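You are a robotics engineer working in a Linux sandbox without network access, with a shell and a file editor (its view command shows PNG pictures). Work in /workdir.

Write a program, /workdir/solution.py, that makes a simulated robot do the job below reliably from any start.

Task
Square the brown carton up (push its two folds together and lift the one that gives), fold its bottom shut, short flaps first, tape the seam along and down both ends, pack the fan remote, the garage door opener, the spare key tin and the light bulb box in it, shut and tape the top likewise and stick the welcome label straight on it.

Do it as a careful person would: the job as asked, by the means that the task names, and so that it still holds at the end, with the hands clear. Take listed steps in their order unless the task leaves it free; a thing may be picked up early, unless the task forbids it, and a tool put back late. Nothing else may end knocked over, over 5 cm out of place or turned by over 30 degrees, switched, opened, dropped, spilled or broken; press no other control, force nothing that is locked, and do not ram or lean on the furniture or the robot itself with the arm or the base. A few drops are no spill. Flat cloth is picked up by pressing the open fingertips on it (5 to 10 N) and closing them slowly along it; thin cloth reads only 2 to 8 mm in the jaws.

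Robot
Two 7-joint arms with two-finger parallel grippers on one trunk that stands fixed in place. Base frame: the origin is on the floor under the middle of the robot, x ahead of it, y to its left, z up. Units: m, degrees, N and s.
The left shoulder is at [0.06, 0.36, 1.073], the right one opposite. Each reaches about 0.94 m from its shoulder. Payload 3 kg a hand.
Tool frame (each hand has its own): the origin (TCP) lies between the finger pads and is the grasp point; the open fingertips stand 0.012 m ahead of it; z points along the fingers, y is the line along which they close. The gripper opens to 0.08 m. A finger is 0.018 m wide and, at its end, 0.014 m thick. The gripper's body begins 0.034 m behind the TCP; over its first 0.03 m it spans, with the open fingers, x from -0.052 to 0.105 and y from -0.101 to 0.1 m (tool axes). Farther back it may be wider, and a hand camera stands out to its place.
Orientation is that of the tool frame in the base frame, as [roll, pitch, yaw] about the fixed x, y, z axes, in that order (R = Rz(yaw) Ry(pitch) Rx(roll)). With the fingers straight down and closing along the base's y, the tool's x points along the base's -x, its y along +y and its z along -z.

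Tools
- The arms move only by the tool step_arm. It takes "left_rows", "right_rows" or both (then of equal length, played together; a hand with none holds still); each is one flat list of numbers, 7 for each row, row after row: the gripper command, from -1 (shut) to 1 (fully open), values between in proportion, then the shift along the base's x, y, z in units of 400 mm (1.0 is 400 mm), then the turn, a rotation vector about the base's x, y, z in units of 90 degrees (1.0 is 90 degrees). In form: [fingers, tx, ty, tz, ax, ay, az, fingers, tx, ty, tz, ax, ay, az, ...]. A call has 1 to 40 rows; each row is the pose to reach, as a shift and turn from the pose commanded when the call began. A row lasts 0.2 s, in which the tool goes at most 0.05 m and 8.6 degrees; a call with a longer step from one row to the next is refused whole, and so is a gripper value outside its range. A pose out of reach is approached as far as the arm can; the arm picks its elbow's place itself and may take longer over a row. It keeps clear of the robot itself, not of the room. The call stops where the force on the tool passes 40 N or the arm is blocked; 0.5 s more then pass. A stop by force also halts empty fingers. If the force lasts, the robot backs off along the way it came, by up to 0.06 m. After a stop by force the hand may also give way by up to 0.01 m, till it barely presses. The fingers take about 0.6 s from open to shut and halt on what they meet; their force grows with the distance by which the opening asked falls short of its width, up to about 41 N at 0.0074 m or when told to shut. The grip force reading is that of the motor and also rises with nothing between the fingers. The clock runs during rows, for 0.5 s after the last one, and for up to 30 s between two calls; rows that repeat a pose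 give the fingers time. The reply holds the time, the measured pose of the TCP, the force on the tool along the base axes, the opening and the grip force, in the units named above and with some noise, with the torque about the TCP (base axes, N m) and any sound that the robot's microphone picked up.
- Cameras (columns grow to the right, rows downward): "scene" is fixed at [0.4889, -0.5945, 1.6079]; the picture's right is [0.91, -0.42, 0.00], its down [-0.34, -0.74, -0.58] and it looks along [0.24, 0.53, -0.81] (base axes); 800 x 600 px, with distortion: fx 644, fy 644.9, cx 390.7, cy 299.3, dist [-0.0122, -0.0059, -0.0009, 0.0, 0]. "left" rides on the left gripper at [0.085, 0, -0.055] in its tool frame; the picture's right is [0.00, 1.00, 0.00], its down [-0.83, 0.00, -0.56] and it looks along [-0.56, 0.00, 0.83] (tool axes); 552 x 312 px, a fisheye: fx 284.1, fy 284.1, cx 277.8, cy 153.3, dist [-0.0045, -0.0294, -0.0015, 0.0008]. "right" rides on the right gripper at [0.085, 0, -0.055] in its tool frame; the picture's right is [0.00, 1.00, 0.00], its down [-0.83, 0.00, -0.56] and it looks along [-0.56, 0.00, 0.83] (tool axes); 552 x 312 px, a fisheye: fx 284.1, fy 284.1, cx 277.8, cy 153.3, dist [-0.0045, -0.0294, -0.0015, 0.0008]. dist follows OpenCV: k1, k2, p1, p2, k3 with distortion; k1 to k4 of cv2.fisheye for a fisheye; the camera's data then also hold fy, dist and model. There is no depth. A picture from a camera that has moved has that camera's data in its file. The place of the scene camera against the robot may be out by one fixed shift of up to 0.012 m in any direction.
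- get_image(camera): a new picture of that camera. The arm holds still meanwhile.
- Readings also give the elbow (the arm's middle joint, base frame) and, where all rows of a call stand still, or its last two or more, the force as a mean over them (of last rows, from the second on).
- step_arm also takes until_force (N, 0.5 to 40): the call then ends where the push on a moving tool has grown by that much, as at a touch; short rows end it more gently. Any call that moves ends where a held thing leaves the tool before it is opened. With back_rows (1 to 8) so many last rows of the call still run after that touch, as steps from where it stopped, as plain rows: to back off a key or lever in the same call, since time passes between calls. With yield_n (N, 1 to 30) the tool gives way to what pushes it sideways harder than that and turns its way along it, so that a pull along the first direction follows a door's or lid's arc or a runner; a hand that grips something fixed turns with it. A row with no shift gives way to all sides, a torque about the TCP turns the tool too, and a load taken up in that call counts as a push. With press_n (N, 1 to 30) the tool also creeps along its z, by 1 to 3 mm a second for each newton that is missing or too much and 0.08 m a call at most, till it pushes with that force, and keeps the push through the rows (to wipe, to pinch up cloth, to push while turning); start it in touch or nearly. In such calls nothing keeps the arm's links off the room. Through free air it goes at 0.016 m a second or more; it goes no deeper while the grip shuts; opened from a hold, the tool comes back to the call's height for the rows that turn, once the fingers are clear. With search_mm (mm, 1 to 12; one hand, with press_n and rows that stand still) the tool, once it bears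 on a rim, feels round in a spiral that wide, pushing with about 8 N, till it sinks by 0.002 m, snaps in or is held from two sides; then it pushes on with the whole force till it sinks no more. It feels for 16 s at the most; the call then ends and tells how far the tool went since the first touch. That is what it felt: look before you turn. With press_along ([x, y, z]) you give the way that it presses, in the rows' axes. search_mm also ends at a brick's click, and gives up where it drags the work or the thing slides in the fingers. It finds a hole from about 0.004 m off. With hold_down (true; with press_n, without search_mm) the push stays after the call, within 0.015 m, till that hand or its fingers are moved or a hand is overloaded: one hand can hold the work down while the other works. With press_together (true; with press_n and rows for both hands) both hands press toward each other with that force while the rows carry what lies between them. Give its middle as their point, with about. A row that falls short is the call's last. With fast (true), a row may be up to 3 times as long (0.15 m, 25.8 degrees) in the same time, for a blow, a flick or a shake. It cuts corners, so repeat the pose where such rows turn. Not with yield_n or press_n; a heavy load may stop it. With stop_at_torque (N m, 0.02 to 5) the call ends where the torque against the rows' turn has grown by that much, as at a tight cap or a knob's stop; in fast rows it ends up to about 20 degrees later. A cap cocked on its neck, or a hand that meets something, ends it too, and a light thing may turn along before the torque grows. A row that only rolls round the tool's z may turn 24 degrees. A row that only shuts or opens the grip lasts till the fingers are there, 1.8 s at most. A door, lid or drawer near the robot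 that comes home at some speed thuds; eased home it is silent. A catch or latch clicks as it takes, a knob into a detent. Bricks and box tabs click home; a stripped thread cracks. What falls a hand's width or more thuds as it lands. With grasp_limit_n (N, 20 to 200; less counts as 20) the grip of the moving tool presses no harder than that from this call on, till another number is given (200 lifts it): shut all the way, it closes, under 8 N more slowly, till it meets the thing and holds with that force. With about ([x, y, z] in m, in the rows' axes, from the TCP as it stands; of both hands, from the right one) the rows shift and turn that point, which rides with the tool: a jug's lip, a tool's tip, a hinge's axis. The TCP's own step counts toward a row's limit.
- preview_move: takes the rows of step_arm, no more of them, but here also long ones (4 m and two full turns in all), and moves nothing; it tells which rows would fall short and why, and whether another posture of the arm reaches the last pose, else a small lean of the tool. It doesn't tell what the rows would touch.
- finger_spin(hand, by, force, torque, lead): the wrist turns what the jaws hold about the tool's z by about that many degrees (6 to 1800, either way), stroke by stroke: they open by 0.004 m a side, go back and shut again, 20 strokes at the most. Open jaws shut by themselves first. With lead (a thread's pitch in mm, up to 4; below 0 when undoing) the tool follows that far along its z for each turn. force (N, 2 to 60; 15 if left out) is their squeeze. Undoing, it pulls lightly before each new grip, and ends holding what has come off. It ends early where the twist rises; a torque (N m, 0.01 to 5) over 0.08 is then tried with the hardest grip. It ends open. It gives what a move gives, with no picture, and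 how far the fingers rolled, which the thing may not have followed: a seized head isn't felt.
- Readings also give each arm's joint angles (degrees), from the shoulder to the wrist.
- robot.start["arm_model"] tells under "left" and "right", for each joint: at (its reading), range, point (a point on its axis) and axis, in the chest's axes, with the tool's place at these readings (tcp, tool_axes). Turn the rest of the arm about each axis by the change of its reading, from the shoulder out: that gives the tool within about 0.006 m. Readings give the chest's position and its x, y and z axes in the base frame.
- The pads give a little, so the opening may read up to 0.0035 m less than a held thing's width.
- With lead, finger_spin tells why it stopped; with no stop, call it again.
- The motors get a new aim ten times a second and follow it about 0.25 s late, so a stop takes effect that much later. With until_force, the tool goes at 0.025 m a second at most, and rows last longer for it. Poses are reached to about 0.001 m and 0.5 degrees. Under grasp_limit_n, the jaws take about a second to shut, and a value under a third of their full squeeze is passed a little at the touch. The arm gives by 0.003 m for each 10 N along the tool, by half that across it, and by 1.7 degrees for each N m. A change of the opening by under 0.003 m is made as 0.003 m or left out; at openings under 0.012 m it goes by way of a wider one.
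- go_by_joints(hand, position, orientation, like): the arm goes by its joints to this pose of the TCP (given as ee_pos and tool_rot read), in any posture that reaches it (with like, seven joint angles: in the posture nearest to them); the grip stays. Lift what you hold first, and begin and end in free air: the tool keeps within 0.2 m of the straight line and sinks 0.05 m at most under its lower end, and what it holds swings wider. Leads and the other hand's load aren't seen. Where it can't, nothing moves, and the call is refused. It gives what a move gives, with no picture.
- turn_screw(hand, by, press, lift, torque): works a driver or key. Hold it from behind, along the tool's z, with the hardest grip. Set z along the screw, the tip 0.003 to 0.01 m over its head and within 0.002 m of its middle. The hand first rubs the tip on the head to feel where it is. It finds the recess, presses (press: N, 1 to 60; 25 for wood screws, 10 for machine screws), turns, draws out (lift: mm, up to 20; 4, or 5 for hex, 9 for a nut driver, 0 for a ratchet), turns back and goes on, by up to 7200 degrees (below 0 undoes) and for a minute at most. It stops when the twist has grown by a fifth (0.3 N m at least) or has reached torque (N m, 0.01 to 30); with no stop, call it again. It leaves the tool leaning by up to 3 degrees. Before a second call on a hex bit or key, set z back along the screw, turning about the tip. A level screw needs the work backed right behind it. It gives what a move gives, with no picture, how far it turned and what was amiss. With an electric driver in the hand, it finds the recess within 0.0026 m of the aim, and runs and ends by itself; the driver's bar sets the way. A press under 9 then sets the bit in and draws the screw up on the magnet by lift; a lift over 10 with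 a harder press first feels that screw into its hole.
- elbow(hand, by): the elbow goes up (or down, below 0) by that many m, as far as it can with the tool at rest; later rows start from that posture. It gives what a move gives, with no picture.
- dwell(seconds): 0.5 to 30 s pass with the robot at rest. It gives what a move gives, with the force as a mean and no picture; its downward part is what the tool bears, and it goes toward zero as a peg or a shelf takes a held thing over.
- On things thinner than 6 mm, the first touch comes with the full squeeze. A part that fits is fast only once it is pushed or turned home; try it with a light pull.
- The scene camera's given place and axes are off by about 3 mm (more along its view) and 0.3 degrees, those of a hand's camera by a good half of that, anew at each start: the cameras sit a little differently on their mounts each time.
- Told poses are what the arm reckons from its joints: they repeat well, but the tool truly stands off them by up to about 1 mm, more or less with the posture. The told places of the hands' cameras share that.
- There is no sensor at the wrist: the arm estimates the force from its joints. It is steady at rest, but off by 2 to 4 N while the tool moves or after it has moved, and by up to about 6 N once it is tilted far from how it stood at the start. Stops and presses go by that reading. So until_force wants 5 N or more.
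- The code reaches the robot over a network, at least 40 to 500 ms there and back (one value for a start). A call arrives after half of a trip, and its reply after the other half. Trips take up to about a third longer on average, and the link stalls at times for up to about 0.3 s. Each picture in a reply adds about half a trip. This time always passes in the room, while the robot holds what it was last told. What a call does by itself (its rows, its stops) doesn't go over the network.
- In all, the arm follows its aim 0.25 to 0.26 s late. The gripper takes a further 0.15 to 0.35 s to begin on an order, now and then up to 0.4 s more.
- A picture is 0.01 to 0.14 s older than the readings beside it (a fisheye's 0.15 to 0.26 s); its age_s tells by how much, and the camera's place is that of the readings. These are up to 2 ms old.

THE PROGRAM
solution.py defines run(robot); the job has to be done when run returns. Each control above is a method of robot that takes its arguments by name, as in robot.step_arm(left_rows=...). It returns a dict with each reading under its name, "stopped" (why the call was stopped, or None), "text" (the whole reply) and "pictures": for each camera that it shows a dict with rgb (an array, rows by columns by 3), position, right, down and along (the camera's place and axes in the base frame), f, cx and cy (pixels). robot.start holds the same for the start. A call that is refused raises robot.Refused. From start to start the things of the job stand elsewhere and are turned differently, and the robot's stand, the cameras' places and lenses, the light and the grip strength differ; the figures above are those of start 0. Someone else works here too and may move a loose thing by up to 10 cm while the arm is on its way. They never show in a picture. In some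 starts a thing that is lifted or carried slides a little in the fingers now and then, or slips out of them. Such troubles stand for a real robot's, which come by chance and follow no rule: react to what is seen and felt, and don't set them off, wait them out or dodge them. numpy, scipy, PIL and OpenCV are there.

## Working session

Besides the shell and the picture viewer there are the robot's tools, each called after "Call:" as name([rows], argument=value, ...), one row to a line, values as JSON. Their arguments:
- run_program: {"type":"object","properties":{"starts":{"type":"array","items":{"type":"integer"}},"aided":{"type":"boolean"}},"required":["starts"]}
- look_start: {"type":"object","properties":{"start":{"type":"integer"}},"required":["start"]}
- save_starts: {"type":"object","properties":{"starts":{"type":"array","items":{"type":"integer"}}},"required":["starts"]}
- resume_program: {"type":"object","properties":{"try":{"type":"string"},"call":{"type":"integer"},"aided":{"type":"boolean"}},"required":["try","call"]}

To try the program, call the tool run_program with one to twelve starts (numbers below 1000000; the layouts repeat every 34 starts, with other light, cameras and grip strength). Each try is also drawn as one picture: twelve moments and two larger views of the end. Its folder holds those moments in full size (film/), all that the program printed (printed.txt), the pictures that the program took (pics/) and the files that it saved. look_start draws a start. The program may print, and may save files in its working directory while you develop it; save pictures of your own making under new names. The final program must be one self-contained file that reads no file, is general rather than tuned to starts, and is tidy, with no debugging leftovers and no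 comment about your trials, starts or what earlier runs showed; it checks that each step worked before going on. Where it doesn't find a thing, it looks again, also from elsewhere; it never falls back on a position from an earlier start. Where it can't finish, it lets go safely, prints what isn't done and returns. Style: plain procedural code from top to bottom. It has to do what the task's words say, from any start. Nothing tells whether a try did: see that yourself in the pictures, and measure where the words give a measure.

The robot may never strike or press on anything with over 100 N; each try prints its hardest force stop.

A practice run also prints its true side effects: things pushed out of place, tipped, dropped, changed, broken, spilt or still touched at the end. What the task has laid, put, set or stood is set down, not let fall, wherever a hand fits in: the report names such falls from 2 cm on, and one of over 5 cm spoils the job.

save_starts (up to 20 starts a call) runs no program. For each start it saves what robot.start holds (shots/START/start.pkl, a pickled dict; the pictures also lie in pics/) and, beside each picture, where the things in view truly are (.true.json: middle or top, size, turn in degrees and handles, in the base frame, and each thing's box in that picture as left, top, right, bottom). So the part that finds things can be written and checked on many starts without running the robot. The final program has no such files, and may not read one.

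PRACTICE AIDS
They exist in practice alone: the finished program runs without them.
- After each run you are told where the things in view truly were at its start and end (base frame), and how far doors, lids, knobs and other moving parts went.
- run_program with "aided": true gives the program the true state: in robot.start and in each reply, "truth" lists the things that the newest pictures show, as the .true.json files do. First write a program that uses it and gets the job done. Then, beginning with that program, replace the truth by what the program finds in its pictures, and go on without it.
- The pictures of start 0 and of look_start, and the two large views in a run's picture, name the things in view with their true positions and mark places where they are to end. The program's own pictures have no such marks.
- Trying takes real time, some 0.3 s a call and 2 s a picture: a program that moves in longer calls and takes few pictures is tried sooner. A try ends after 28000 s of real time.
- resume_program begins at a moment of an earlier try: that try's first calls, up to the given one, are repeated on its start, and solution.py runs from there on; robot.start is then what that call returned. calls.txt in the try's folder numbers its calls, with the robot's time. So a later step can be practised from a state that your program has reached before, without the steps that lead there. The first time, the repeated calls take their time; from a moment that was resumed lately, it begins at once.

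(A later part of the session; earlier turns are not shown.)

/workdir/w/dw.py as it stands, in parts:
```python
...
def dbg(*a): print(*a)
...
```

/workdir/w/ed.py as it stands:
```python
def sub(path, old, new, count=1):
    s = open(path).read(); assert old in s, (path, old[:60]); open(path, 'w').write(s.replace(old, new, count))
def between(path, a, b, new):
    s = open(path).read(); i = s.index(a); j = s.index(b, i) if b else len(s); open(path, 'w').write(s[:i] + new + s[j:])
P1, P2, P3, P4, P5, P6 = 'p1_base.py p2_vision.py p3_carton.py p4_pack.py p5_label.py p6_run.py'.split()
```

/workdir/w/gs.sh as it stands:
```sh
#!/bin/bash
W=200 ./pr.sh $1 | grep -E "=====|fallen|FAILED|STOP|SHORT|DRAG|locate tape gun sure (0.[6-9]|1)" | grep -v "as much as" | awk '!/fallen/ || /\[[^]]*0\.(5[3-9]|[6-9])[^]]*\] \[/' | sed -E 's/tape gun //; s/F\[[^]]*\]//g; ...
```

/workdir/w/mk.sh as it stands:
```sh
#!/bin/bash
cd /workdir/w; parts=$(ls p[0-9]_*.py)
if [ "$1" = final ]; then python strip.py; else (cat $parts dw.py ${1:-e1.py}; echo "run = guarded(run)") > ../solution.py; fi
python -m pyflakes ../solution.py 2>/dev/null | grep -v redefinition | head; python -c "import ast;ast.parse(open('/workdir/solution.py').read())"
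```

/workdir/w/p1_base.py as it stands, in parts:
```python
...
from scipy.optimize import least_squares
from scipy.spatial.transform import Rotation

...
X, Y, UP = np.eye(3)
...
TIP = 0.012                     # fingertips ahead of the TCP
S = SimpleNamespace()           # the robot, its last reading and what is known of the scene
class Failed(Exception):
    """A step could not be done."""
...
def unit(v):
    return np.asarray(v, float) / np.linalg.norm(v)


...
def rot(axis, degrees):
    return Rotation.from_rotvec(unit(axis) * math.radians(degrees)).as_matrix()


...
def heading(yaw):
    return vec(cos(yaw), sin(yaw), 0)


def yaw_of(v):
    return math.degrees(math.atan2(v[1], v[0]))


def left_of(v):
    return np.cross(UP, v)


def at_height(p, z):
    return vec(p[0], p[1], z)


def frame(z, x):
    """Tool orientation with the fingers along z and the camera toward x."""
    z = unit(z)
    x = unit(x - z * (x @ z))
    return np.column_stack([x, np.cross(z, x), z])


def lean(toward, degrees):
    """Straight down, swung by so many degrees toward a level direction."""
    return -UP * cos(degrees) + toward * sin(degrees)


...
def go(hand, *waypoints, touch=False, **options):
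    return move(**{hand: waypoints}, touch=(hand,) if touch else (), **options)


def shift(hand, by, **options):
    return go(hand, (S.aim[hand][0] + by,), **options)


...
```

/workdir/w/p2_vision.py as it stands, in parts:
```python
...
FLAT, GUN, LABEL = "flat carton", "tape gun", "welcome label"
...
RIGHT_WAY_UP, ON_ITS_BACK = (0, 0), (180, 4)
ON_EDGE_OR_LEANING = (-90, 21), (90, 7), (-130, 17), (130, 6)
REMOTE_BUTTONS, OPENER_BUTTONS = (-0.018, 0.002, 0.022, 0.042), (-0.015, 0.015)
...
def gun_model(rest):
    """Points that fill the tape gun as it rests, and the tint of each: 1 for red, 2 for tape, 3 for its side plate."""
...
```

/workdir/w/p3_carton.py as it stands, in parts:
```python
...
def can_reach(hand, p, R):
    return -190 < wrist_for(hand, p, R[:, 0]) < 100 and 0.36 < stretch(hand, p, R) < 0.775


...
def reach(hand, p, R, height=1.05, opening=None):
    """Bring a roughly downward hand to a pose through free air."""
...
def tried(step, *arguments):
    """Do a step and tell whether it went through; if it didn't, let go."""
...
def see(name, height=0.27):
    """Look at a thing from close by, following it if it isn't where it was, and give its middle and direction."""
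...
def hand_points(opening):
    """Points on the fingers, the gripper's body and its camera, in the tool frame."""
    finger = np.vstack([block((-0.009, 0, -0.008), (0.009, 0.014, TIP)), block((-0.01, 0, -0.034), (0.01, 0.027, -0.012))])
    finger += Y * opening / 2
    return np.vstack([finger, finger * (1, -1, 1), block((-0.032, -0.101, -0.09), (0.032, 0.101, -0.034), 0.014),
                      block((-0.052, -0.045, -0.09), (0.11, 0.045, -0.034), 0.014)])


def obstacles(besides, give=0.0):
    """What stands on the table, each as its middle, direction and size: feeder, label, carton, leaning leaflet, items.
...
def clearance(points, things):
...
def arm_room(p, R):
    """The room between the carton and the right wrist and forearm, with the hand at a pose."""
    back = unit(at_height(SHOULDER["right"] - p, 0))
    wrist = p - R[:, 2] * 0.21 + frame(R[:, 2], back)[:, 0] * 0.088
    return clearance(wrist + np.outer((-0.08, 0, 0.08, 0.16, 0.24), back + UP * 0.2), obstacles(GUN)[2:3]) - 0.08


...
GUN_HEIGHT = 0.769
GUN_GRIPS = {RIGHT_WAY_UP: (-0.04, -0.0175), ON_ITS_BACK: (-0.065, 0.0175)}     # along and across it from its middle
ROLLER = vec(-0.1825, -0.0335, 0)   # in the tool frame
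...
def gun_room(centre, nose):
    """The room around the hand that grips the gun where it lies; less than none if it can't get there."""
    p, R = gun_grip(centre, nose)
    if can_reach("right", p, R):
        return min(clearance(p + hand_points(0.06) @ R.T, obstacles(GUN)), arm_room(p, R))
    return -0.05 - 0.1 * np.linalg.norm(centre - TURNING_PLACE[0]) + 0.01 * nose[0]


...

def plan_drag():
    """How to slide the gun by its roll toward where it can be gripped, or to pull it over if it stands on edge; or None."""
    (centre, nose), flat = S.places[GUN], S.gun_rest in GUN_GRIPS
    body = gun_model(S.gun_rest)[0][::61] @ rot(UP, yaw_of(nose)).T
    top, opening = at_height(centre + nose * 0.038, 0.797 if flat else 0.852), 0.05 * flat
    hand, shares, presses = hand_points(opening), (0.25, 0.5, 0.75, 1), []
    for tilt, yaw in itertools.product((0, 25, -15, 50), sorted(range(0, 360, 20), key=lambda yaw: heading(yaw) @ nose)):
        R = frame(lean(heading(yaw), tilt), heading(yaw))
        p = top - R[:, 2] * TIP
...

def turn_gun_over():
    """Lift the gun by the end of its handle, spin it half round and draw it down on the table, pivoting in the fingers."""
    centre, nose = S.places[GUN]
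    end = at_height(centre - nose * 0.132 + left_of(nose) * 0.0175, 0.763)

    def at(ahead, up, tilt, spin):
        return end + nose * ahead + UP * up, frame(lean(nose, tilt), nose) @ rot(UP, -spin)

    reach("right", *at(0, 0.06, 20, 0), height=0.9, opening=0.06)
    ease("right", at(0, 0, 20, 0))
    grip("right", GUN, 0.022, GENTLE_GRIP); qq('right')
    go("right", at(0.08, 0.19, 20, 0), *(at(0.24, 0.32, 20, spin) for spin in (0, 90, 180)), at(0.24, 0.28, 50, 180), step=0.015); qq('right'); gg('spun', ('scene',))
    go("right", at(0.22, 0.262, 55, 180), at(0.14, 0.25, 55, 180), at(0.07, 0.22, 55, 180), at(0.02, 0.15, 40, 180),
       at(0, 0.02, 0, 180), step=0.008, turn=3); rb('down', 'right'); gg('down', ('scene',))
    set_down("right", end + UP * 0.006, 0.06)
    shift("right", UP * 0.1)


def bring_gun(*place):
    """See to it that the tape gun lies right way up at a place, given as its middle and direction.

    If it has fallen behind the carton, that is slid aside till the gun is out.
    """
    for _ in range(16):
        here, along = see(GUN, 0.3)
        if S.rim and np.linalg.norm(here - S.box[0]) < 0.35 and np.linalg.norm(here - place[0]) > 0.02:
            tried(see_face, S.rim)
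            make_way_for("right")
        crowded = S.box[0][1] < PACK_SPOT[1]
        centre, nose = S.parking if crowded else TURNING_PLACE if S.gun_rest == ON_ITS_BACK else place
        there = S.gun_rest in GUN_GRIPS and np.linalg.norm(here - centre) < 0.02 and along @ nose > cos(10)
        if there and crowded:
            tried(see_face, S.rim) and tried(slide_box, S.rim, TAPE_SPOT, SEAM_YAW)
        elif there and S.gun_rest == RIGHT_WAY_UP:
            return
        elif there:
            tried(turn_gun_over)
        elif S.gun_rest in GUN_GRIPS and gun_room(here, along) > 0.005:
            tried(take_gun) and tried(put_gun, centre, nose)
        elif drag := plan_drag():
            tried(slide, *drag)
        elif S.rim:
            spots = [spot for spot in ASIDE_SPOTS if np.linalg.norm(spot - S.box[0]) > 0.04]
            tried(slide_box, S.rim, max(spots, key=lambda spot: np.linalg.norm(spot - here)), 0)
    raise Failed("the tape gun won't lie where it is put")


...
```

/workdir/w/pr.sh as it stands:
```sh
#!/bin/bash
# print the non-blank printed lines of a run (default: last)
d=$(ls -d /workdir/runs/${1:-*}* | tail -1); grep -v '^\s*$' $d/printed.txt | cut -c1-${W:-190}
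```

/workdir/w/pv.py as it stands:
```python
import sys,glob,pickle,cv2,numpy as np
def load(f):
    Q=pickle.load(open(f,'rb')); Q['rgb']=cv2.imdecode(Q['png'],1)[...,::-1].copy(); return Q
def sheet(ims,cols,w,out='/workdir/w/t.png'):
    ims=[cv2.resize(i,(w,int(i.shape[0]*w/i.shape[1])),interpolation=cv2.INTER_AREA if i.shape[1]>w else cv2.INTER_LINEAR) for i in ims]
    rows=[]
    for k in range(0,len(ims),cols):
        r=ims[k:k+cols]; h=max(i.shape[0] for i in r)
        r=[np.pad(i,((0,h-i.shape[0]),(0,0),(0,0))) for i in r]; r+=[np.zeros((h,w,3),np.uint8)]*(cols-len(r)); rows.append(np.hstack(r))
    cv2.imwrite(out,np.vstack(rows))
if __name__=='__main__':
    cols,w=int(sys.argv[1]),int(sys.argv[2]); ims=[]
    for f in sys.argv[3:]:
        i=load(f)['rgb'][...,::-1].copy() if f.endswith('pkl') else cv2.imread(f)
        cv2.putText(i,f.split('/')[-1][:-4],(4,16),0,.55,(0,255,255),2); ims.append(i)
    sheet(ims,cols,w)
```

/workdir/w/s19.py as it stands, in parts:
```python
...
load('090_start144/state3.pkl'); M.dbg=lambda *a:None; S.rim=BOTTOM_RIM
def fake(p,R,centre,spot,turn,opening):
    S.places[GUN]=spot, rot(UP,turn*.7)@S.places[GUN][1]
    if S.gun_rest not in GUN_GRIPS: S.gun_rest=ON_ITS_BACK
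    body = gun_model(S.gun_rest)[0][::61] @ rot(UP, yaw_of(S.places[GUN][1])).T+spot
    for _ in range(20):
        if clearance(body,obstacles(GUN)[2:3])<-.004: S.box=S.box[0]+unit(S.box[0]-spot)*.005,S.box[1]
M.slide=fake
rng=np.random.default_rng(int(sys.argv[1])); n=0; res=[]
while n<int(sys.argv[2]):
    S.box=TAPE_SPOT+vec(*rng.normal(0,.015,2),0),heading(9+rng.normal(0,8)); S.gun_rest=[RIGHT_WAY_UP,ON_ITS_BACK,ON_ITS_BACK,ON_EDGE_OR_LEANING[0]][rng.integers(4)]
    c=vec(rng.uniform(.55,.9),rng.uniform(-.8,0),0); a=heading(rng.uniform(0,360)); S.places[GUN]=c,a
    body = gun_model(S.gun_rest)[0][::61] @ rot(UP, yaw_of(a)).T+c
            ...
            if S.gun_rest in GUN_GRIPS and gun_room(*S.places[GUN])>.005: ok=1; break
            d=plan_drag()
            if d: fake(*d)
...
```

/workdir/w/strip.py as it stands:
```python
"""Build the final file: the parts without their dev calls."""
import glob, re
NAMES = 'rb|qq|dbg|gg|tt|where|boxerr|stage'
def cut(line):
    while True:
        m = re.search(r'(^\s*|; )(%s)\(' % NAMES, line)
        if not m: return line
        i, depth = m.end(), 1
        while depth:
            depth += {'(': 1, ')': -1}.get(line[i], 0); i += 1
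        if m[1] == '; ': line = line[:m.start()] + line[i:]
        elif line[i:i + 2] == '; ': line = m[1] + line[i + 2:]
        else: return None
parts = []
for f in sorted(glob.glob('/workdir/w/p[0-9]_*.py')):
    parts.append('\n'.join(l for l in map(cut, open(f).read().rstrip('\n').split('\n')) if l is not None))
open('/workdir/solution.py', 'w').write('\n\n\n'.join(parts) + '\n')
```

```bash
cd /workdir/w; cat > /tmp/e.py <<'E'
from ed import *
between(P3, "def plan_drag():", "def turn_gun_over", '''def gun_points():
    centre, nose = S.places[GUN]
    return centre + gun_model(S.gun_rest)[0][::41] @ rot(UP, yaw_of(nose)).T


def poses_at(tip, hand):
    """Poses of the right hand, given by its points, that have the fingertips at a place and room around them."""
    poses, nose = [], S.places[GUN][1]
    for tilt, yaw in itertools.product((0, 25, -15, 50), sorted(range(0, 360, 20), key=lambda yaw: heading(yaw) @ nose)):
        R = frame(lean(heading(yaw), tilt), heading(yaw))
        p = tip - R[:, 2] * TIP
        if can_reach("right", p, R) and min(clearance(p + hand @ R.T, obstacles(GUN)), arm_room(p, R)) > 0.005:
            poses.append((p, R))
    return poses


def plan_drag():
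    """How to slide the lying gun by its roll toward where it can be gripped, or None."""
    (centre, nose), body, hand, shares = S.places[GUN], gun_points(), hand_points(0.05), (0.25, 0.5, 0.75, 1)
    presses = poses_at(at_height(centre + nose * 0.038, 0.797), hand)

    def gain(by, turn):
        return min(0.03, gun_room(centre + by, rot(UP, turn) @ nose)) - 0.03 * np.linalg.norm(by) - 1e-4 * abs(turn)

    def room_on_the_way(points, by, turn, give):
        return clearance(np.vstack([centre + by * k + (points - centre) @ rot(UP, turn * k).T for k in shares]), obstacles(GUN, give))

    drags = [(heading(yaw) * distance, turn) for distance in (0.04, 0.08, 0.14) for yaw in range(0, 360, 30) for turn in (0, -50, 50)]
    drags = sorted((drag for drag in drags if gain(*drag) > gain(0 * X, 0)), key=lambda drag: -gain(*drag))
    tight = min(0.008, clearance(body, obstacles(GUN)) - 0.002)
    for give, (by, turn) in itertools.product((0, 0.025, 0.05), drags):
        x, y, _ = centre + by
        if x > min(centre[0], 0.6) and y > min(centre[1], -0.8) and room_on_the_way(body, by, turn, give) > tight - give / 5:
            for p, R in presses:
                way = [(p + by * k, rot(UP, 1.25 * turn * k) @ R) for k in shares]
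                if (all(can_reach("right", *at) and arm_room(*at) > 0 for at in way)
                        and room_on_the_way(p + hand @ R.T, by, turn, give) > 0.005):
                    dbg('DRAG', by, turn, give, R[:, 2])
                    return slide, p + UP * 0.015, R, centre, centre + by, turn, 0.05


def topple(p, R, by):
    reach("right", p + UP * 0.08, R, height=1.07, opening=0)
    go("right", (p,), until_force=12, may_stop=True)
    shift("right", by, until_force=20, may_stop=True)
    shift("right", UP * 0.1)


def plan_toppling():
    """How to push the gun over that stands on edge, by the top of its roll and right way up if it can be, or None."""
    (centre, nose), body, hand = S.places[GUN], gun_points(), hand_points(0)
    tight = min(0, clearance(body, obstacles(GUN))) - 0.01
    for way in (1, -1):
        push = left_of(nose) * np.sign(S.gun_rest[0]) * way
        if clearance(body + push * 0.09, obstacles(GUN)) > tight:
            for p, R in poses_at(at_height(centre + nose * 0.035 - push * 0.06, 0.828), hand):
                end = p + push * 0.13
                if (can_reach("right", end, R) and min(clearance(end + hand @ R.T, obstacles(GUN)), arm_room(end, R)) > 0
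                        and cdist(p + hand @ R.T, body).min() > 0.012):
                    dbg('DRAG topple', push, R[:, 2])
                    return topple, p, R, end - p


''')
sub(P3, """        elif drag := plan_drag():
            tried(slide, *drag)
""", """        elif plan := plan_drag() if S.gun_rest in GUN_GRIPS else plan_toppling():
            tried(*plan)
""")
sub(P3, "    for _ in range(16):\n        here, along = see(GUN, 0.3)", "    for _ in range(24):\n        here, along = see(GUN, 0.3)")
sub(P1, "from scipy.spatial.transform", "from scipy.spatial.distance import cdist\nfrom scipy.spatial.transform")
sub(P2, "(-90, 21), (90, 7), (-130, 17), (130, 6)", "(-90, 21), (90, 7), (-90, -25), (-130, 17), (130, 6)")
between('s19.py', "def fake(", "M.slide=fake", """def fake(f,p,R,*a):
    if f is topple: S.places[GUN]=S.places[GUN][0]+a[0]*.6,S.places[GUN][1]; S.gun_rest=ON_ITS_BACK; return
    centre,spot,turn,opening=a
    S.places[GUN]=spot, rot(UP,turn*.5)@S.places[GUN][1]
    for _ in range(20):
        if clearance(gun_points(),obstacles(GUN)[2:3])<-.004: S.box=S.box[0]+unit(S.box[0]-spot)*.005,S.box[1]
""")
sub('s19.py', "d=plan_drag()", "d=plan_drag() if S.gun_rest in GUN_GRIPS else plan_toppling()")
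sub('s19.py', "ON_ITS_BACK,ON_ITS_BACK,ON_EDGE_OR_LEANING[0]][rng.integers(4)]", "ON_ITS_BACK,ON_ITS_BACK,*ON_EDGE_OR_LEANING][rng.integers(8)]")
sub('s19.py', "rng.uniform(.55,.9)", "rng.uniform(.65,.91)")
E
PYTHONPATH=. python /tmp/e.py; ./mk.sh; for i in 1 2; do timeout 550 python s19.py $i 70 > /tmp/o$i.txt & done; wait; cat /tmp/o[1-2].txt
```

```text
fail [ 0.73 -0.46] -62 (-130, 17) after 8 [ 0.73 -0.46] -62 
fail [ 0.75 -0.64] 94 (130, 6) after 8 [ 0.75 -0.64] 94 
fail [ 0.86 -0.25] -77 (90, 7) after 8 [ 0.86 -0.25] -77 
fail [ 0.91 -0.61] 92 (-130, 17) after 8 [ 0.91 -0.61] 92 
fail [ 0.85 -0.38] 54 (130, 6) after 8 [ 0.85 -0.38] 54 
fail [ 0.83 -0.34] 57 (130, 6) after 8 [ 0.83 -0.34] 57 
fail [ 0.84 -0.58] 48 (-90, -25) after 8 [ 0.84 -0.58] 48 
fail [ 0.9  -0.28] 100 (-90, 21) after 8 [ 0.9  -0.28] 100 
fail [ 0.76 -0.47] -105 (-90, 21) after 8 [ 0.76 -0.47] -105 
fail [ 0.89 -0.12] 80 (-90, -25) after 8 [ 0.89 -0.12] 80 
fail [ 0.85 -0.55] 130 (-90, 21) after 8 [ 0.85 -0.55] 130 
fail [ 0.84 -0.48] 104 (-130, 17) after 8 [ 0.84 -0.48] 104 
fail [ 0.86 -0.09] -34 (-90, 21) after 8 [ 0.86 -0.09] -34 
fail [ 0.84 -0.7 ] 118 (-90, 21) after 8 [ 0.84 -0.7 ] 118 
fail [ 0.79 -0.51] -48 (-90, 21) after 8 [ 0.79 -0.51] -48 
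fail [ 0.84 -0.64] -133 (130, 6) after 8 [ 0.84 -0.64] -133 
fail [ 0.86 -0.18] 88 (-130, 17) after 8 [ 0.86 -0.18] 88 
fail [ 0.84 -0.77] 13 (-90, 21) after 8 [ 0.84 -0.77] 13 
fail [ 0.86 -0.55] -94 (-90, -25) after 8 [ 0.86 -0.55] -94 
fail [ 0.83 -0.65] -62 (-130, 17) after 8 [ 0.83 -0.65] -62 
0.7142857142857143 [ 3 20 14 11  1  1]
fail [ 0.81 -0.22] 68 (-90, 21) after 8 [ 0.81 -0.22] 68 
fail [ 0.83 -0.49] 67 (130, 6) after 8 [ 0.83 -0.49] 67 
fail [ 0.89 -0.26] 74 (90, 7) after 8 [ 0.89 -0.26] 74 
fail [ 0.9  -0.04] 88 (90, 7) after 8 [ 0.9  -0.04] 88 
fail [ 0.88 -0.71] 70 (130, 6) after 8 [ 0.88 -0.71] 70 
fail [ 0.86 -0.31] 102 (130, 6) after 8 [ 0.86 -0.31] 102 
fail [ 0.76 -0.59] -96 (-90, -25) after 8 [ 0.76 -0.59] -96 
fail [ 0.77 -0.61] 60 (90, 7) after 8 [ 0.77 -0.61] 60 
fail [ 0.82 -0.36] 112 (90, 7) after 8 [ 0.82 -0.36] 112 
fail [ 0.75 -0.09] 118 (90, 7) after 8 [ 0.75 -0.09] 118 
fail [ 0.88 -0.47] -79 (-130, 17) after 8 [ 0.88 -0.47] -79 
fail [ 0.81 -0.69] 109 (-90, -25) after 8 [ 0.81 -0.69] 109 
fail [ 0.91 -0.55] -95 (-90, 21) after 8 [ 0.91 -0.55] -95 
fail [ 0.82 -0.72] 70 (-90, -25) after 8 [ 0.82 -0.72] 70 
fail [ 0.86 -0.5 ] 72 (-130, 17) after 8 [ 0.86 -0.5 ] 72 
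fail [ 0.8  -0.55] 80 (-90, -25) after 8 [ 0.8  -0.55] 80 
fail [ 0.85 -0.51] 51 (130, 6) after 8 [ 0.85 -0.51] 51 
fail [ 0.83 -0.45] 52 (90, 7) after 8 [ 0.83 -0.45] 52 
fail [ 0.85 -0.23] -83 (130, 6) after 8 [ 0.85 -0.23] -83 
fail [ 0.79 -0.55] 69 (130, 6) after 8 [ 0.79 -0.55] 69 
fail [ 0.71 -0.08] -165 (-90, 21) after 8 [ 0.71 -0.08] -165 
fail [ 0.9  -0.65] 87 (130, 6) after 8 [ 0.9  -0.65] 87 
fail [ 0.73 -0.69] 93 (-130, 17) after 8 [ 0.73 -0.69] 93 
fail [ 0.83 -0.26] 58 (90, 7) after 8 [ 0.83 -0.26] 58 
fail [ 0.75 -0.68] 55 (90, 7) after 8 [ 0.75 -0.68] 55 
fail [ 0.89 -0.46] 72 (-130, 17) after 8 [ 0.89 -0.46] 72 
fail [ 0.87 -0.29] 55 (-130, 17) after 8 [ 0.87 -0.29] 55 
fail [ 0.89 -0.28] 69 (-90, 21) after 8 [ 0.89 -0.28] 69 
fail [ 0.74 -0.59] -27 (-130, 17) after 8 [ 0.74 -0.59] -27 
0.5857142857142857 [ 4 12 16  6  3]
```

```bash
cd /workdir/w; cat > /tmp/e.py <<'E'
from ed import *
between(P3, "def gun_points():", "def turn_gun_over", '''def plan_drag():
    """How to slide the gun by its roll toward where it can be gripped, or to pull it over if it stands on edge; or None."""
    (centre, nose), flat, shares = S.places[GUN], S.gun_rest in GUN_GRIPS, (0.25, 0.5, 0.75, 1)
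    body = centre + gun_model(S.gun_rest)[0][::61] @ rot(UP, yaw_of(nose)).T
    top, opening = at_height(centre + nose * 0.038, 0.797 if flat else 0.852), 0.05 * flat
    hand, presses = hand_points(opening), []
    for tilt, yaw in itertools.product((0, 25, -15, 50), sorted(range(0, 360, 20), key=lambda yaw: heading(yaw) @ nose)):
        R = frame(lean(heading(yaw), tilt), heading(yaw))
        p = top - R[:, 2] * TIP
        if can_reach("right", p, R) and min(clearance(p + hand @ R.T, obstacles(GUN)), arm_room(p, R)) > 0.005:
            presses.append((p, R))

    def gain(by, turn):
        return min(0.03, gun_room(centre + by, rot(UP, turn) @ nose)) - 0.03 * np.linalg.norm(by) - 1e-4 * abs(turn)

    def room_on_the_way(points, by, turn, give):
        return clearance(np.vstack([centre + by * k + (points - centre) @ rot(UP, turn * k).T for k in shares]), obstacles(GUN, give))

    if flat:
        drags = [(heading(yaw) * distance, turn) for distance in (0.04, 0.08, 0.14) for yaw in range(0, 360, 30) for turn in (0, -50, 50)]
        drags = sorted((drag for drag in drags if gain(*drag) > gain(0 * X, 0)), key=lambda drag: -gain(*drag))
    else:
        drags = [(rot(UP, yaw) @ left_of(nose) * np.sign(S.gun_rest[0]) * 0.1, 0) for yaw in (0, 180, 30, -30, 150, -150)]
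    tight = min(0.008, clearance(body, obstacles(GUN)) - 0.002)
    for give, (by, turn) in itertools.product((0, 0.025, 0.05), drags):
        x, y, _ = centre + by
        if x > min(centre[0], 0.6) and y > min(centre[1], -0.84) and room_on_the_way(body, by, turn, give) > tight - give / 5:
            for p, R in presses:
                way = [(p + by * k, rot(UP, 1.25 * turn * k) @ R) for k in shares]
                if (all(can_reach("right", *at) and arm_room(*at) > 0 for at in way)
                        and room_on_the_way(p + hand @ R.T, by, turn, give) > 0.005):
                    lead = 0 if flat else by * 0.16         # pressed at its leading rim, the roll tips instead of sliding
                    dbg('DRAG', by, turn, give, R[:, 2]); return p + lead + UP * 0.015, R, centre, centre + by, turn, opening


''')
sub(P3, """        elif plan := plan_drag() if S.gun_rest in GUN_GRIPS else plan_toppling():
            tried(*plan)
""", """        elif drag := plan_drag():
            tried(slide, *drag)
""")
sub(P1, "from scipy.spatial.distance import cdist\n", "")
between('s19.py', "def fake(", "M.slide=fake", """def fake(p,R,centre,spot,turn,opening):
    S.places[GUN]=spot, rot(UP,turn*.5)@S.places[GUN][1]
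    if not opening: S.gun_rest=ON_ITS_BACK
    body = gun_model(S.gun_rest)[0][::61] @ rot(UP, yaw_of(S.places[GUN][1])).T+spot
    for _ in range(20):
        if clearance(body,obstacles(GUN)[2:3])<-.004: S.box=S.box[0]+unit(S.box[0]-spot)*.005,S.box[1]
""")
sub('s19.py', "d=plan_drag() if S.gun_rest in GUN_GRIPS else plan_toppling()", "d=plan_drag()")
E
PYTHONPATH=. python /tmp/e.py; ./mk.sh; for i in 1 2; do timeout 550 python s19.py $i 70 > /tmp/o$i.txt & done; wait; cat /tmp/o[1-2].txt | tail -12
```

```text
1.0 [ 3 29 25  9  3  1]
fail [ 0.9  -0.04] 88 (90, 7) after 8 [ 0.9  -0.04] 88 
0.9857142857142858 [ 4 29 19 13  2  1  0  1]
```

Call:
resume_program(try="090_start144", call=127, aided=true)

```text
start 144: the program ran to its end; ended at 4076 s after 1156 calls; force stops 21, the hardest at 44 N; side effects: none; picture: runs/109_start144/film.png
truly, at the start (base frame, m): brown carton middle [0.619, -0.122, 0.742], turned -75.0 degrees; fan remote middle [0.628, 0.153, 0.75], turned -2.0 degrees; brown carton inside top [0.576, -0.134, 0.823], turned -75.0 degrees; garage door opener middle [0.51, 0.198, 0.75], turned 69.0 degrees; spare key tin middle [0.556, 0.056, 0.752], turned -43.0 degrees; light bulb box middle [0.713, 0.216, 0.759], turned -176.0 degrees; welcome label middle [0.759, 0.098, 0.815], turned -85.0 degrees; brown carton left bottom flap middle [0.527, -0.116, 0.748], turned to 0.0 degrees (shut 90.0, open 0.0); brown carton front bottom flap middle [0.531, -0.146, 0.742], turned to 0.0 degrees (shut 90.0, open 0.0); brown carton left wall middle [0.611, -0.093, 0.748], turned to 2.0 degrees (shut 90.0, open 0.0); label feeder middle [0.785, 0.1, 0.777], turned -85.0 degrees; brown carton back bottom flap middle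 [0.573, -0.301, 0.751], turned to 0.0 degrees (shut 90.0, open 0.0); brown carton back wall middle [0.661, -0.277, 0.751], turned to 178.0 degrees (shut 90.0, open 0.0); brown carton left top flap middle [0.696, -0.07, 0.748], turned to 0.0 degrees (shut 90.0, open 0.0); brown carton right bottom flap middle [0.585, -0.329, 0.745], turned to -0.0 degrees (shut 90.0, open 0.0); brown carton front top flap middle [0.707, -0.098, 0.742], turned to 0.0 degrees (shut 90.0, open 0.0)
truly, at the end (base frame, m): brown carton middle [0.407, -0.723, 0.867], turned -92.0 degrees; fan remote middle [0.628, 0.153, 0.75], turned -2.0 degrees; brown carton inside top [0.487, -0.726, 0.914], turned -92.0 degrees; garage door opener middle [0.51, 0.198, 0.75], turned 69.0 degrees; spare key tin middle [0.556, 0.056, 0.752], turned -43.0 degrees; light bulb box middle [0.713, 0.216, 0.759], turned -176.0 degrees; welcome label middle [0.759, 0.098, 0.815], turned -85.0 degrees; red tape gun middle [0.73, -0.19, 0.767], turned -66.0 degrees; label feeder middle [0.785, 0.1, 0.777], turned -85.0 degrees; carton leaflet middle [1.05, -0.272, 0.873], turned -92.0 degrees; globe bulb middle [0.53, 0.488, 0.772], turned -90.0 degrees; finial nut middle [0.53, 0.532, 0.774], turned -90.0 degrees
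truly, parts that move: brown carton left bottom flap turns from 90 (shut) to 0 (open) degrees: 0 at the start, 0 to 90.5 on the way, 89.1 at the end; brown carton front bottom flap turns from 90 (shut) to 0 (open) degrees: 0 at the start, 0 to 89.2 on the way, 50.3 at the end; brown carton left wall turns from 90 (shut) to 0 (open) degrees: 2 at the start, 2 to 91.4 on the way, 87.8 at the end; brown carton back bottom flap turns from 90 (shut) to 0 (open) degrees: 0 at the start, 0 to 89.8 on the way, 52.9 at the end; brown carton back wall turns from 90 (shut) to 0 (open) degrees: 178 at the start, 88.6 to 178 on the way, 90.2 at the end; brown carton left top flap turns from 90 (shut) to 0 (open) degrees: 0 at the start, -0.7 to 0 on the way, -0.5 at the end; brown carton right bottom flap turns from 90 (shut) to 0 (open) degrees: -0 at the start, -0 to 90 on the way, 88.9 at the end; brown carton front top flap turns from 90 (shut) to 0 (open) degrees: 0 at the start, -2.1 to 14.4 on the way, 2.7 at the end
, 20] [-17, 30, -24, 105, 34, 39, -61]
FAILED Failed("the tape gun won't lie where it is put") ['run:1875', 'bring_gun:1051']
 t4076 |l [0.421, 0.3, 1.14] F[-1.5, -1.2, -1.9] w0.08 |r [0.719, -0.126, 0.968] F[0.0, 0.7, -0.7] w0.042
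  q [32, -37, -18, 142, -11, 74, 20] [42, 34, -23, 89, -3, 59, 90]
```

```bash
cd /workdir/w; N=120 ./gs.sh 109 | sed -E 's/FAILED Failed..a move of the right hand ended early .stopped[^;]*;//g; s/STOP stopped in row [0-9]+ .right hand.: /STOP /g; s/the force on the tool passed its limit at//g'
```

```text
L [ 0.65 -0.80] 0.1 ;
 drop 4 1 t299 6;F [ 0.80 -0.11] -102 (-90, 21) z0.78 tilt 90;DRAG [-0.09 -0.03 -0. ] 0 0 [-0. 0. -1.];L [ 0.73 -0.10] -135.4 ;L [ 0.73 -0.10] -135.6 ;DRAG [-0.08 0. 0. ] -50 0 [ 0. 0. -1.];L [ 0.64 -0.09] -150.4 ;L [ 0.64 -0.09] -150.8 ;DRAG [-0.02 -0.03 0. ] 0 0 [ 0. 0. -1.];L [ 0.63 -0.12] -150.4 ;L [ 0.66 -0.80] -0.2 ;L [ 0.66 -0.80] -0.3 ;BOX [ 0.61 -0.25 0. ] 10;
 drop 4 0.75 t524 92;F [ 0.87 -0.14] -96 (180, 4) ;DRAG [-0.12 -0.07 0. ] 50 0 [ 0.25 -0. -0.96];F [ 0.74 -0.22] -30 (180, 4) ;F [ 0.66 -0.8 ] 0 (180, 4) ;F [ 0.66 -0.64] 60 (180, 4) ;L [ 0.63 -0.61] 59.8 ;L [ 0.66 -0.80] 0.3 ; stage shut [ 0.60 -0.24 0. ] 7;
 drop 4 0.25 t824 209;F [ 0.78 -0.35] -126 (180, 4) ;F [ 0.79 -0.35] -126 (180, 4) ;DRAG [-0.07 -0.12 0. ] 50 0 [ 0.07 0.41 -0.90];F [ 0.70 -0.47] -60 (180, 4) ;DRAG [-0.07 -0.12 0. ] 0 0 [-0. 0. -1.];F [ 0.64 -0.59] -60 (180, 4) z0.76 tilt 180;F [ 0.66 -0.64] 60 (180, 4) ;L [ 0.63 -0.62] 59.7 ;L [ 0.66 -0.80] 0.6 ; stage shut [ 0.59 -0.22 0. ] 16; stage shut [ 0.61 -0.24 0. ] 11;
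 drop 5 0.6 t1080 308;F [ 0.91 -0.16] -96 (180, 4) ;DRAG [-0.14 0. 0. ] 50 0 [ 0.58 -0.49 -0.64];SHORT t1191;F [ 0.80 -0.14] -66 (180, 4) ;DRAG [-0.12 -0.07 0. ] 0 0 [ 0.24 -0.08 -0.96];F [ 0.69 -0.21] -66 (180, 4) ;F [ 0.68 -0.20] -66 (180, 4) ;STOP  40 N (the r;F [ 0.69 -0.21] -66 (180, 4) ;SHORT t1360;SHORT t1362;FAILED Failed("the carton isn't to be seen as it should be") ['see_face:871', 'see_carton:;STOP  40 N (the r;F [ 0.69 -0.21] -66 (180, 4) ;SHORT t1504;SHORT t1506;FAILED Failed("the carton isn't to be seen as it should be") ['see_face:871', 'see_carton:;STOP  40 N (the r;F [ 0.69 -0.21] -66 (180, 4) ;SHORT t1649;SHORT t1650;FAILED Failed("the carton isn't to be seen as it should be") ['see_face:871', 'see_carton:;STOP  40 N (the r;F [ 0.69 -0.21] -66 (180, 4) ;SHORT t1793;SHORT t1794;FAILED Failed("the carton isn't to be seen as it should be") ['see_face:871', 'see_carton:;STOP  40 N (the r;F [ 0.69 -0.21] -66 (180, 4) ;SHORT t1936;FAILED Failed("the carton isn't to be seen as it should be") ['see_face:871', 'see_carton:;STOP  40 N (the r;F [ 0.69 -0.21] -66 (180, 4) ;SHORT t2084;SHORT t2085;FAILED Failed("the carton isn't to be seen as it should be") ['see_face:871', 'see_carton:;STOP  40 N (the r;F [ 0.70 -0.20] -66 (180, 4) ;SHORT t2233;SHORT t2234;FAILED Failed("the carton isn't to be seen as it should be") ['see_face:871', 'see_carton:;STOP  40 N (the r;F [ 0.70 -0.20] -66 (180, 4) ;SHORT t2381;SHORT t2382;FAILED Failed("the carton isn't to be seen as it should be") ['see_face:871', 'see_carton:;STOP  40 N (the r;F [ 0.70 -0.20] -66 (180, 4) ;SHORT t2530;FAILED Failed("the carton isn't to be seen as it should be") ['see_face:871', 'see_carton:;STOP  40 N (the r;F [ 0.71 -0.20] -66 (180, 4) z0.76 tilt 180;SHORT t2669;SHORT t2670;FAILED Failed("the carton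 isn't to be seen as it should be") ['see_face:871', 'see_carton:;STOP  40 N (the r;F [ 0.71 -0.20] -66 (180, 4) z0.76 tilt 179;SHORT t2815;SHORT t2816;FAILED Failed("the carton isn't to be seen as it should be") ['see_face:871', 'see_carton:;STOP  40 N (the r;F [ 0.71 -0.20] -66 (180, 4) ;SHORT t2962;FAILED Failed("the carton isn't to be seen as it should be") ['see_face:871', 'see_carton:;STOP  40 N (the r;F [ 0.71 -0.20] -66 (180, 4) ;SHORT t3108;SHORT t3110;FAILED Failed("the carton isn't to be seen as it should be") ['see_face:871', 'see_carton:;STOP  40 N (the r;
```

```bash
cd /workdir/w; W=190 ./pr.sh 109 | grep -vE "  pic|locate tape|carton \[" | sed -n '/drop 5 0.6/,+32p' | sed -E 's/F\[[^]]*\]//g; s/ +/ /g; s/true skew.*//' | cut -c1-150
```

```text
===== drop 5 0.6 t1080 308
grip t1092 |r [0.621, -0.82, 0.77] w0.022
 GUN taken centre [ 3. -0.5 11. ] handle [ -1. -0. -15.] ff 24.0 M [-0.31, 0.31, -0.01] bbf=44.7 bw=92.2 fbf=47.1 lbf=89.7 lw=87.8 rbf=89.3
 HEARD t1107 heard: thud
dropped t1107 |r [0.778, -0.209, 1.06] w0.06
 fallen tape gun [0.38 0.61 0.49 0.34 0.27 0.39 0.47] [ 0.9101 -0.1689] -96 (180, 4) 
 fallen tape gun [0.42 0.74 0.58 0.39 0.28 0.45 0.55] [ 0.9101 -0.1689] -96 (180, 4) 
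BOX [ 0.608 -0.1785] yaw 39.5 skew 3.1 err [ 0.6 -2.9] 0.5 
 fallen tape gun [0.43 0.76 0.59 0.4 0.29 0.45 0.55] [ 0.9101 -0.1689] -96 (180, 4) err [ 0.1 -0.9] 0.0 z0.767 tilt 176
DRAG [-0.14 0. 0. ] 50 0 [ 0.5868 -0.4924 -0.6428]
 !! the right forearm leant on something, up to 4 N
 SHORT t1191 |l [0.421, 0.3, 1.12] w0.08 |r [0.771, -0.2, 1.009] w0.08
 q [18, -35, -7, 145, -4, 70, 13] [-10, 45, 23, 66, -163, -33, -71]
 fallen tape gun [0.38 0.74 0.49 0.41 0.24 0.51 0.55] [ 0.8061 -0.1449] -66 (180, 4) err [1.1 1.1] -0.0 z0.767 tilt 176
 fallen tape gun [0.36 0.72 0.46 0.4 0.26 0.51 0.53] [ 0.8061 -0.1449] -66 (180, 4) err [1.1 1.1] -0.0 z0.767 tilt 176
DRAG [-0.1212 -0.07 0. ] 0 0 [ 0.2432 -0.0885 -0.9659]
 fallen tape gun [0.28 0.75 0.42 0.43 0.26 0.43 0.42] [ 0.6901 -0.2129] -66 (180, 4) err [ 4.1 -1.9] 1.0 z0.767 tilt 176
 fallen tape gun [0.32 0.74 0.44 0.44 0.25 0.49 0.46] [ 0.6861 -0.2089] -66 (180, 4) err [0.1 2.1] 1.0 z0.767 tilt 176
BOX [ 0.6043 -0.5212] yaw 13.2 skew -0.1 err [ 3.3 -2.7] 0.2 
grip t1254 |r [0.676, -0.143, 0.769] w0.022
 GUN taken centre [-19. -34.5 31. ] handle [-27. 0. -4.] ff 24.0 M [0.18, -0.07, 0.22] bbf=46.1 btf=2.8 bw=90.2 lbf=89.6 ltf=-0.6 lw=89.8 rbf=89.4
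 STOP stopped in row 39 (right hand): the force on the tool passed its limit at 40 N (the readings are from after the stop); the commanded pose is now
Letting go, as a move of the right hand ended early (stopped in row 39 (right hand): the force on the tool passed its limit at 40 N (the readings are 
FAILED Failed('a move of the right hand ended early (stopped in row 39 (right hand): the force on the tool passed its limit at 40 N (the readings are 
 t1264 |l [0.42, 0.3, 1.12] w0.08 |r [0.596, -0.782, 0.952] w0.022
 q [18, -35, -8, 145, -5, 70, 14] [-39, 24, 0, 107, 18, 35, -52]
 fallen tape gun [0.32 0.75 0.43 0.44 0.25 0.48 0.47] [ 0.6901 -0.2129] -66 (180, 4) err [1.1 0.1] -0.0 z0.767 tilt 176
 SHORT t1360 |l [0.464, -0.333, 1.192] w0.08 |r [0.465, -0.796, 1.192] w0.08
 q [60, 55, -1, 21, 0, 87, 1] [-18, 13, -40, 87, 24, 91, -117]
 SHORT t1362 |l [0.465, -0.334, 1.192] w0.08 |r [0.466, -0.796, 1.192] w0.08
 q [60, 52, -1, 26, 0, 85, 1] [-18, 13, -40, 87, 24, 91, -117]
Letting go, as the carton isn't to be seen as it should be.
FAILED Failed("the carton isn't to be seen as it should be") ['see_face:871', 'see_carton:865']
```

```bash
cd /workdir/w; R=../runs/109_start144; ls $R/film | head -20 | tr '\n' ' '; W=190 ./pr.sh 109 | grep -B3 -A12 "grip t1254" | grep "  pic" | tr '\n' ' '; awk '$0 ~ /12[3-7][0-9]\./' $R/calls.txt | cut -c1-150 | head -20
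```

```text
00_288s.png 01_363s.png 02_514s.png 03_644s.png 04_830s.png 05_1005s.png 06_1338s.png 07_1689s.png 08_2358s.png 09_2914s.png 10_3802s.png 11_4076s.png   pic 86 right   pic 87 right   pic 88 right   pic 89 left   pic 90 right 489 1237.0 s step_arm
490 1237.8 s go_by_joints
491 1237.9 s get_image
492 1238.1 s get_image
493 1243.2 s step_arm
494 1249.1 s step_arm
495 1252.2 s step_arm
496 1254.5 s step_arm
497 1255.6 s step_arm
498 1255.7 s get_image
499 1264.0 s step_arm
500 1266.7 s step_arm
501 1267.4 s step_arm
502 1268.2 s step_arm
503 1272.3 s go_by_joints
504 1274.2 s step_arm
505 1277.2 s step_arm
506 1278.8 s step_arm
```

```bash
cd /workdir/w; R=../runs/109_start144; python pv.py 2 450 $R/v086_right.pkl $R/v087_right.pkl $R/film/06_1338s.png $R/v090_right.pkl; W=190 ./pr.sh 109 | grep -B12 "grip t1254" | grep -E "  pic|BOX" | cut -c1-60
```

```text
  pic 83 right
  pic 84 right
  pic 85 left
  pic 86 right
BOX [ 0.6043 -0.5212] yaw 13.2 skew -0.1 err [ 3.3 -2.7] 0.2
```

View /workdir/w/t.png

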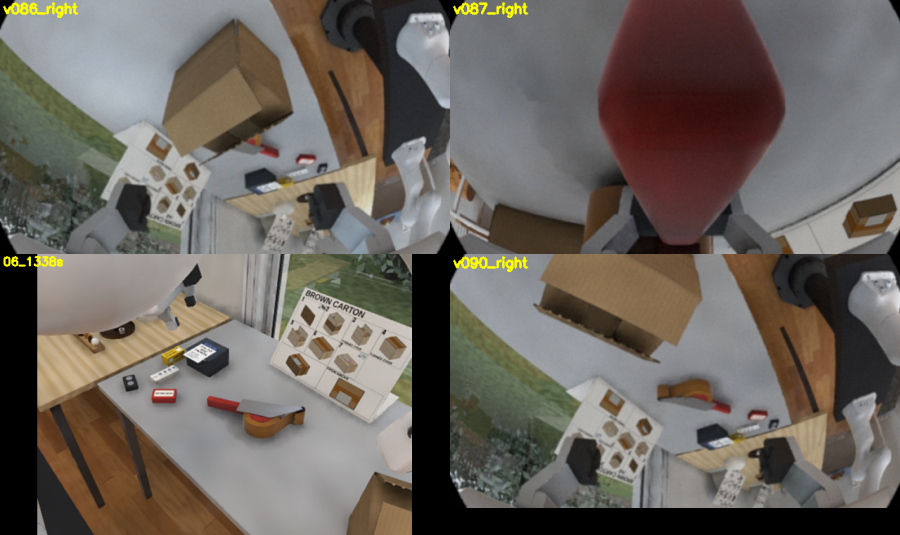

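```bash
cd /workdir/w; sed -i 's/ON_ITS_BACK: (-0.065, 0.0175)/ON_ITS_BACK: (-0.051, 0.0175)/' p3_carton.py; (cat e_drop.py; echo "SLIDE=0; STATE='090_start144/state3.pkl'; DROPS=[(5,.6),(3,.8),(4,.5),(2,.45),(2,.65),(2,1),(4,1)]") > e1.py; ./mk.sh; cat > gs2.sh <<'E'
N=${N:-110} ./gs.sh $1 | sed -E 's/FAILED Failed..a move of the right hand ended early .stopped[^;]*;//g; s/STOP stopped in row [0-9]+ .right hand.: /STOP /g; s/the force on the tool passed its limit at//g; s/\[ ?([-0-9.]+) +([-0-9.]+)( -?0\.)? ?\]/\1,\2/g; s/\[[^]]*\]//g; s/ +/ /g'
E
chmod +x gs2.sh
```

```text
(no output)
```

Call:
resume_program(try="090_start144", call=127, aided=true)

```text
start 144: the program ran to its end; ended at 2686 s after 835 calls; force stops 2, the hardest at 40 N; side effects: none; picture: runs/110_start144/film.png
truly, at the start (base frame, m): brown carton middle [0.619, -0.122, 0.742], turned -75.0 degrees; fan remote middle [0.628, 0.153, 0.75], turned -2.0 degrees; brown carton inside top [0.576, -0.134, 0.823], turned -75.0 degrees; garage door opener middle [0.51, 0.198, 0.75], turned 69.0 degrees; spare key tin middle [0.556, 0.056, 0.752], turned -43.0 degrees; light bulb box middle [0.713, 0.216, 0.759], turned -176.0 degrees; welcome label middle [0.759, 0.098, 0.815], turned -85.0 degrees; brown carton left bottom flap middle [0.527, -0.116, 0.748], turned to 0.0 degrees (shut 90.0, open 0.0); brown carton front bottom flap middle [0.531, -0.146, 0.742], turned to 0.0 degrees (shut 90.0, open 0.0); brown carton left wall middle [0.611, -0.093, 0.748], turned to 2.0 degrees (shut 90.0, open 0.0); label feeder middle [0.785, 0.1, 0.777], turned -85.0 degrees; brown carton back bottom flap middle [0.573, -0.301, 0.751], turned to 0.0 degrees (shut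 90.0, open 0.0); brown carton back wall middle [0.661, -0.277, 0.751], turned to 178.0 degrees (shut 90.0, open 0.0); brown carton left top flap middle [0.696, -0.07, 0.748], turned to 0.0 degrees (shut 90.0, open 0.0); brown carton right bottom flap middle [0.585, -0.329, 0.745], turned to -0.0 degrees (shut 90.0, open 0.0); brown carton front top flap middle [0.707, -0.098, 0.742], turned to 0.0 degrees (shut 90.0, open 0.0)
truly, at the end (base frame, m): brown carton middle [0.62, -0.286, 0.742], turned 12.0 degrees; fan remote middle [0.628, 0.153, 0.75], turned -2.0 degrees; garage door opener middle [0.51, 0.198, 0.75], turned 69.0 degrees; spare key tin middle [0.556, 0.056, 0.752], turned -43.0 degrees; light bulb box middle [0.713, 0.216, 0.759], turned -176.0 degrees; welcome label middle [0.759, 0.098, 0.815], turned -85.0 degrees; brown carton back top flap middle [0.601, -0.196, 0.904], turned to 1.9 degrees (shut 90.0, open 0.0); brown carton back wall middle [0.619, -0.286, 0.905], turned to 89.9 degrees (shut 90.0, open 0.0); brown carton left top flap middle [0.493, -0.223, 0.824], turned to 0.8 degrees (shut 90.0, open 0.0); brown carton back bottom flap middle [0.635, -0.36, 0.873], turned to 52.9 degrees (shut 90.0, open 0.0); brown carton left wall middle [0.51, -0.308, 0.824], turned to 90.1 degrees (shut 90.0, open 0.0); brown carton left bottom flap middle [0.56, -0.347, 0.824], turned to 88.6 degrees (shut 90.0, open 0.0); brown carton right top flap middle [0.711, -0.178, 0.823], turned to 1.4 degrees (shut 90.0, open 0.0)
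truly, parts that move: brown carton left bottom flap turns from 90 (shut) to 0 (open) degrees: 0 at the start, 0 to 90.3 on the way, 88.6 at the end; brown carton front bottom flap turns from 90 (shut) to 0 (open) degrees: 0 at the start, 0 to 74.1 on the way, 40.2 at the end; brown carton left wall turns from 90 (shut) to 0 (open) degrees: 2 at the start, 2 to 90.9 on the way, 90.1 at the end; brown carton back bottom flap turns from 90 (shut) to 0 (open) degrees: 0 at the start, 0 to 90.3 on the way, 52.9 at the end; brown carton back wall turns from 90 (shut) to 0 (open) degrees: 178 at the start, 87.8 to 178 on the way, 89.9 at the end; brown carton left top flap turns from 90 (shut) to 0 (open) degrees: 0 at the start, -0.1 to 1.9 on the way, 0.8 at the end; brown carton right bottom flap turns from 90 (shut) to 0 (open) degrees: -0 at the start, -0 to 90 on the way, 88.9 at the end; brown carton front top flap turns from 90 (shut) to 0 (open) degrees: 0 at the start, -0.3 to 14.3 on the way, 0.8 at the end
 0.08 0.08 0.11]
FAILED Failed("the carton isn't to be seen as it should be") ['run:1877', 'see_face:871', 'see_carton:865']
 t2686 |l [0.473, -0.093, 1.193] F[0.2, -0.7, -0.4] w0.08 |r [0.473, -0.547, 1.193] F[-1.2, 1.0, -0.7] w0.08
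  q [27, -1, 20, 107, 5, 57, -14] [1, -23, -27, 124, 7, 75, -85]
```

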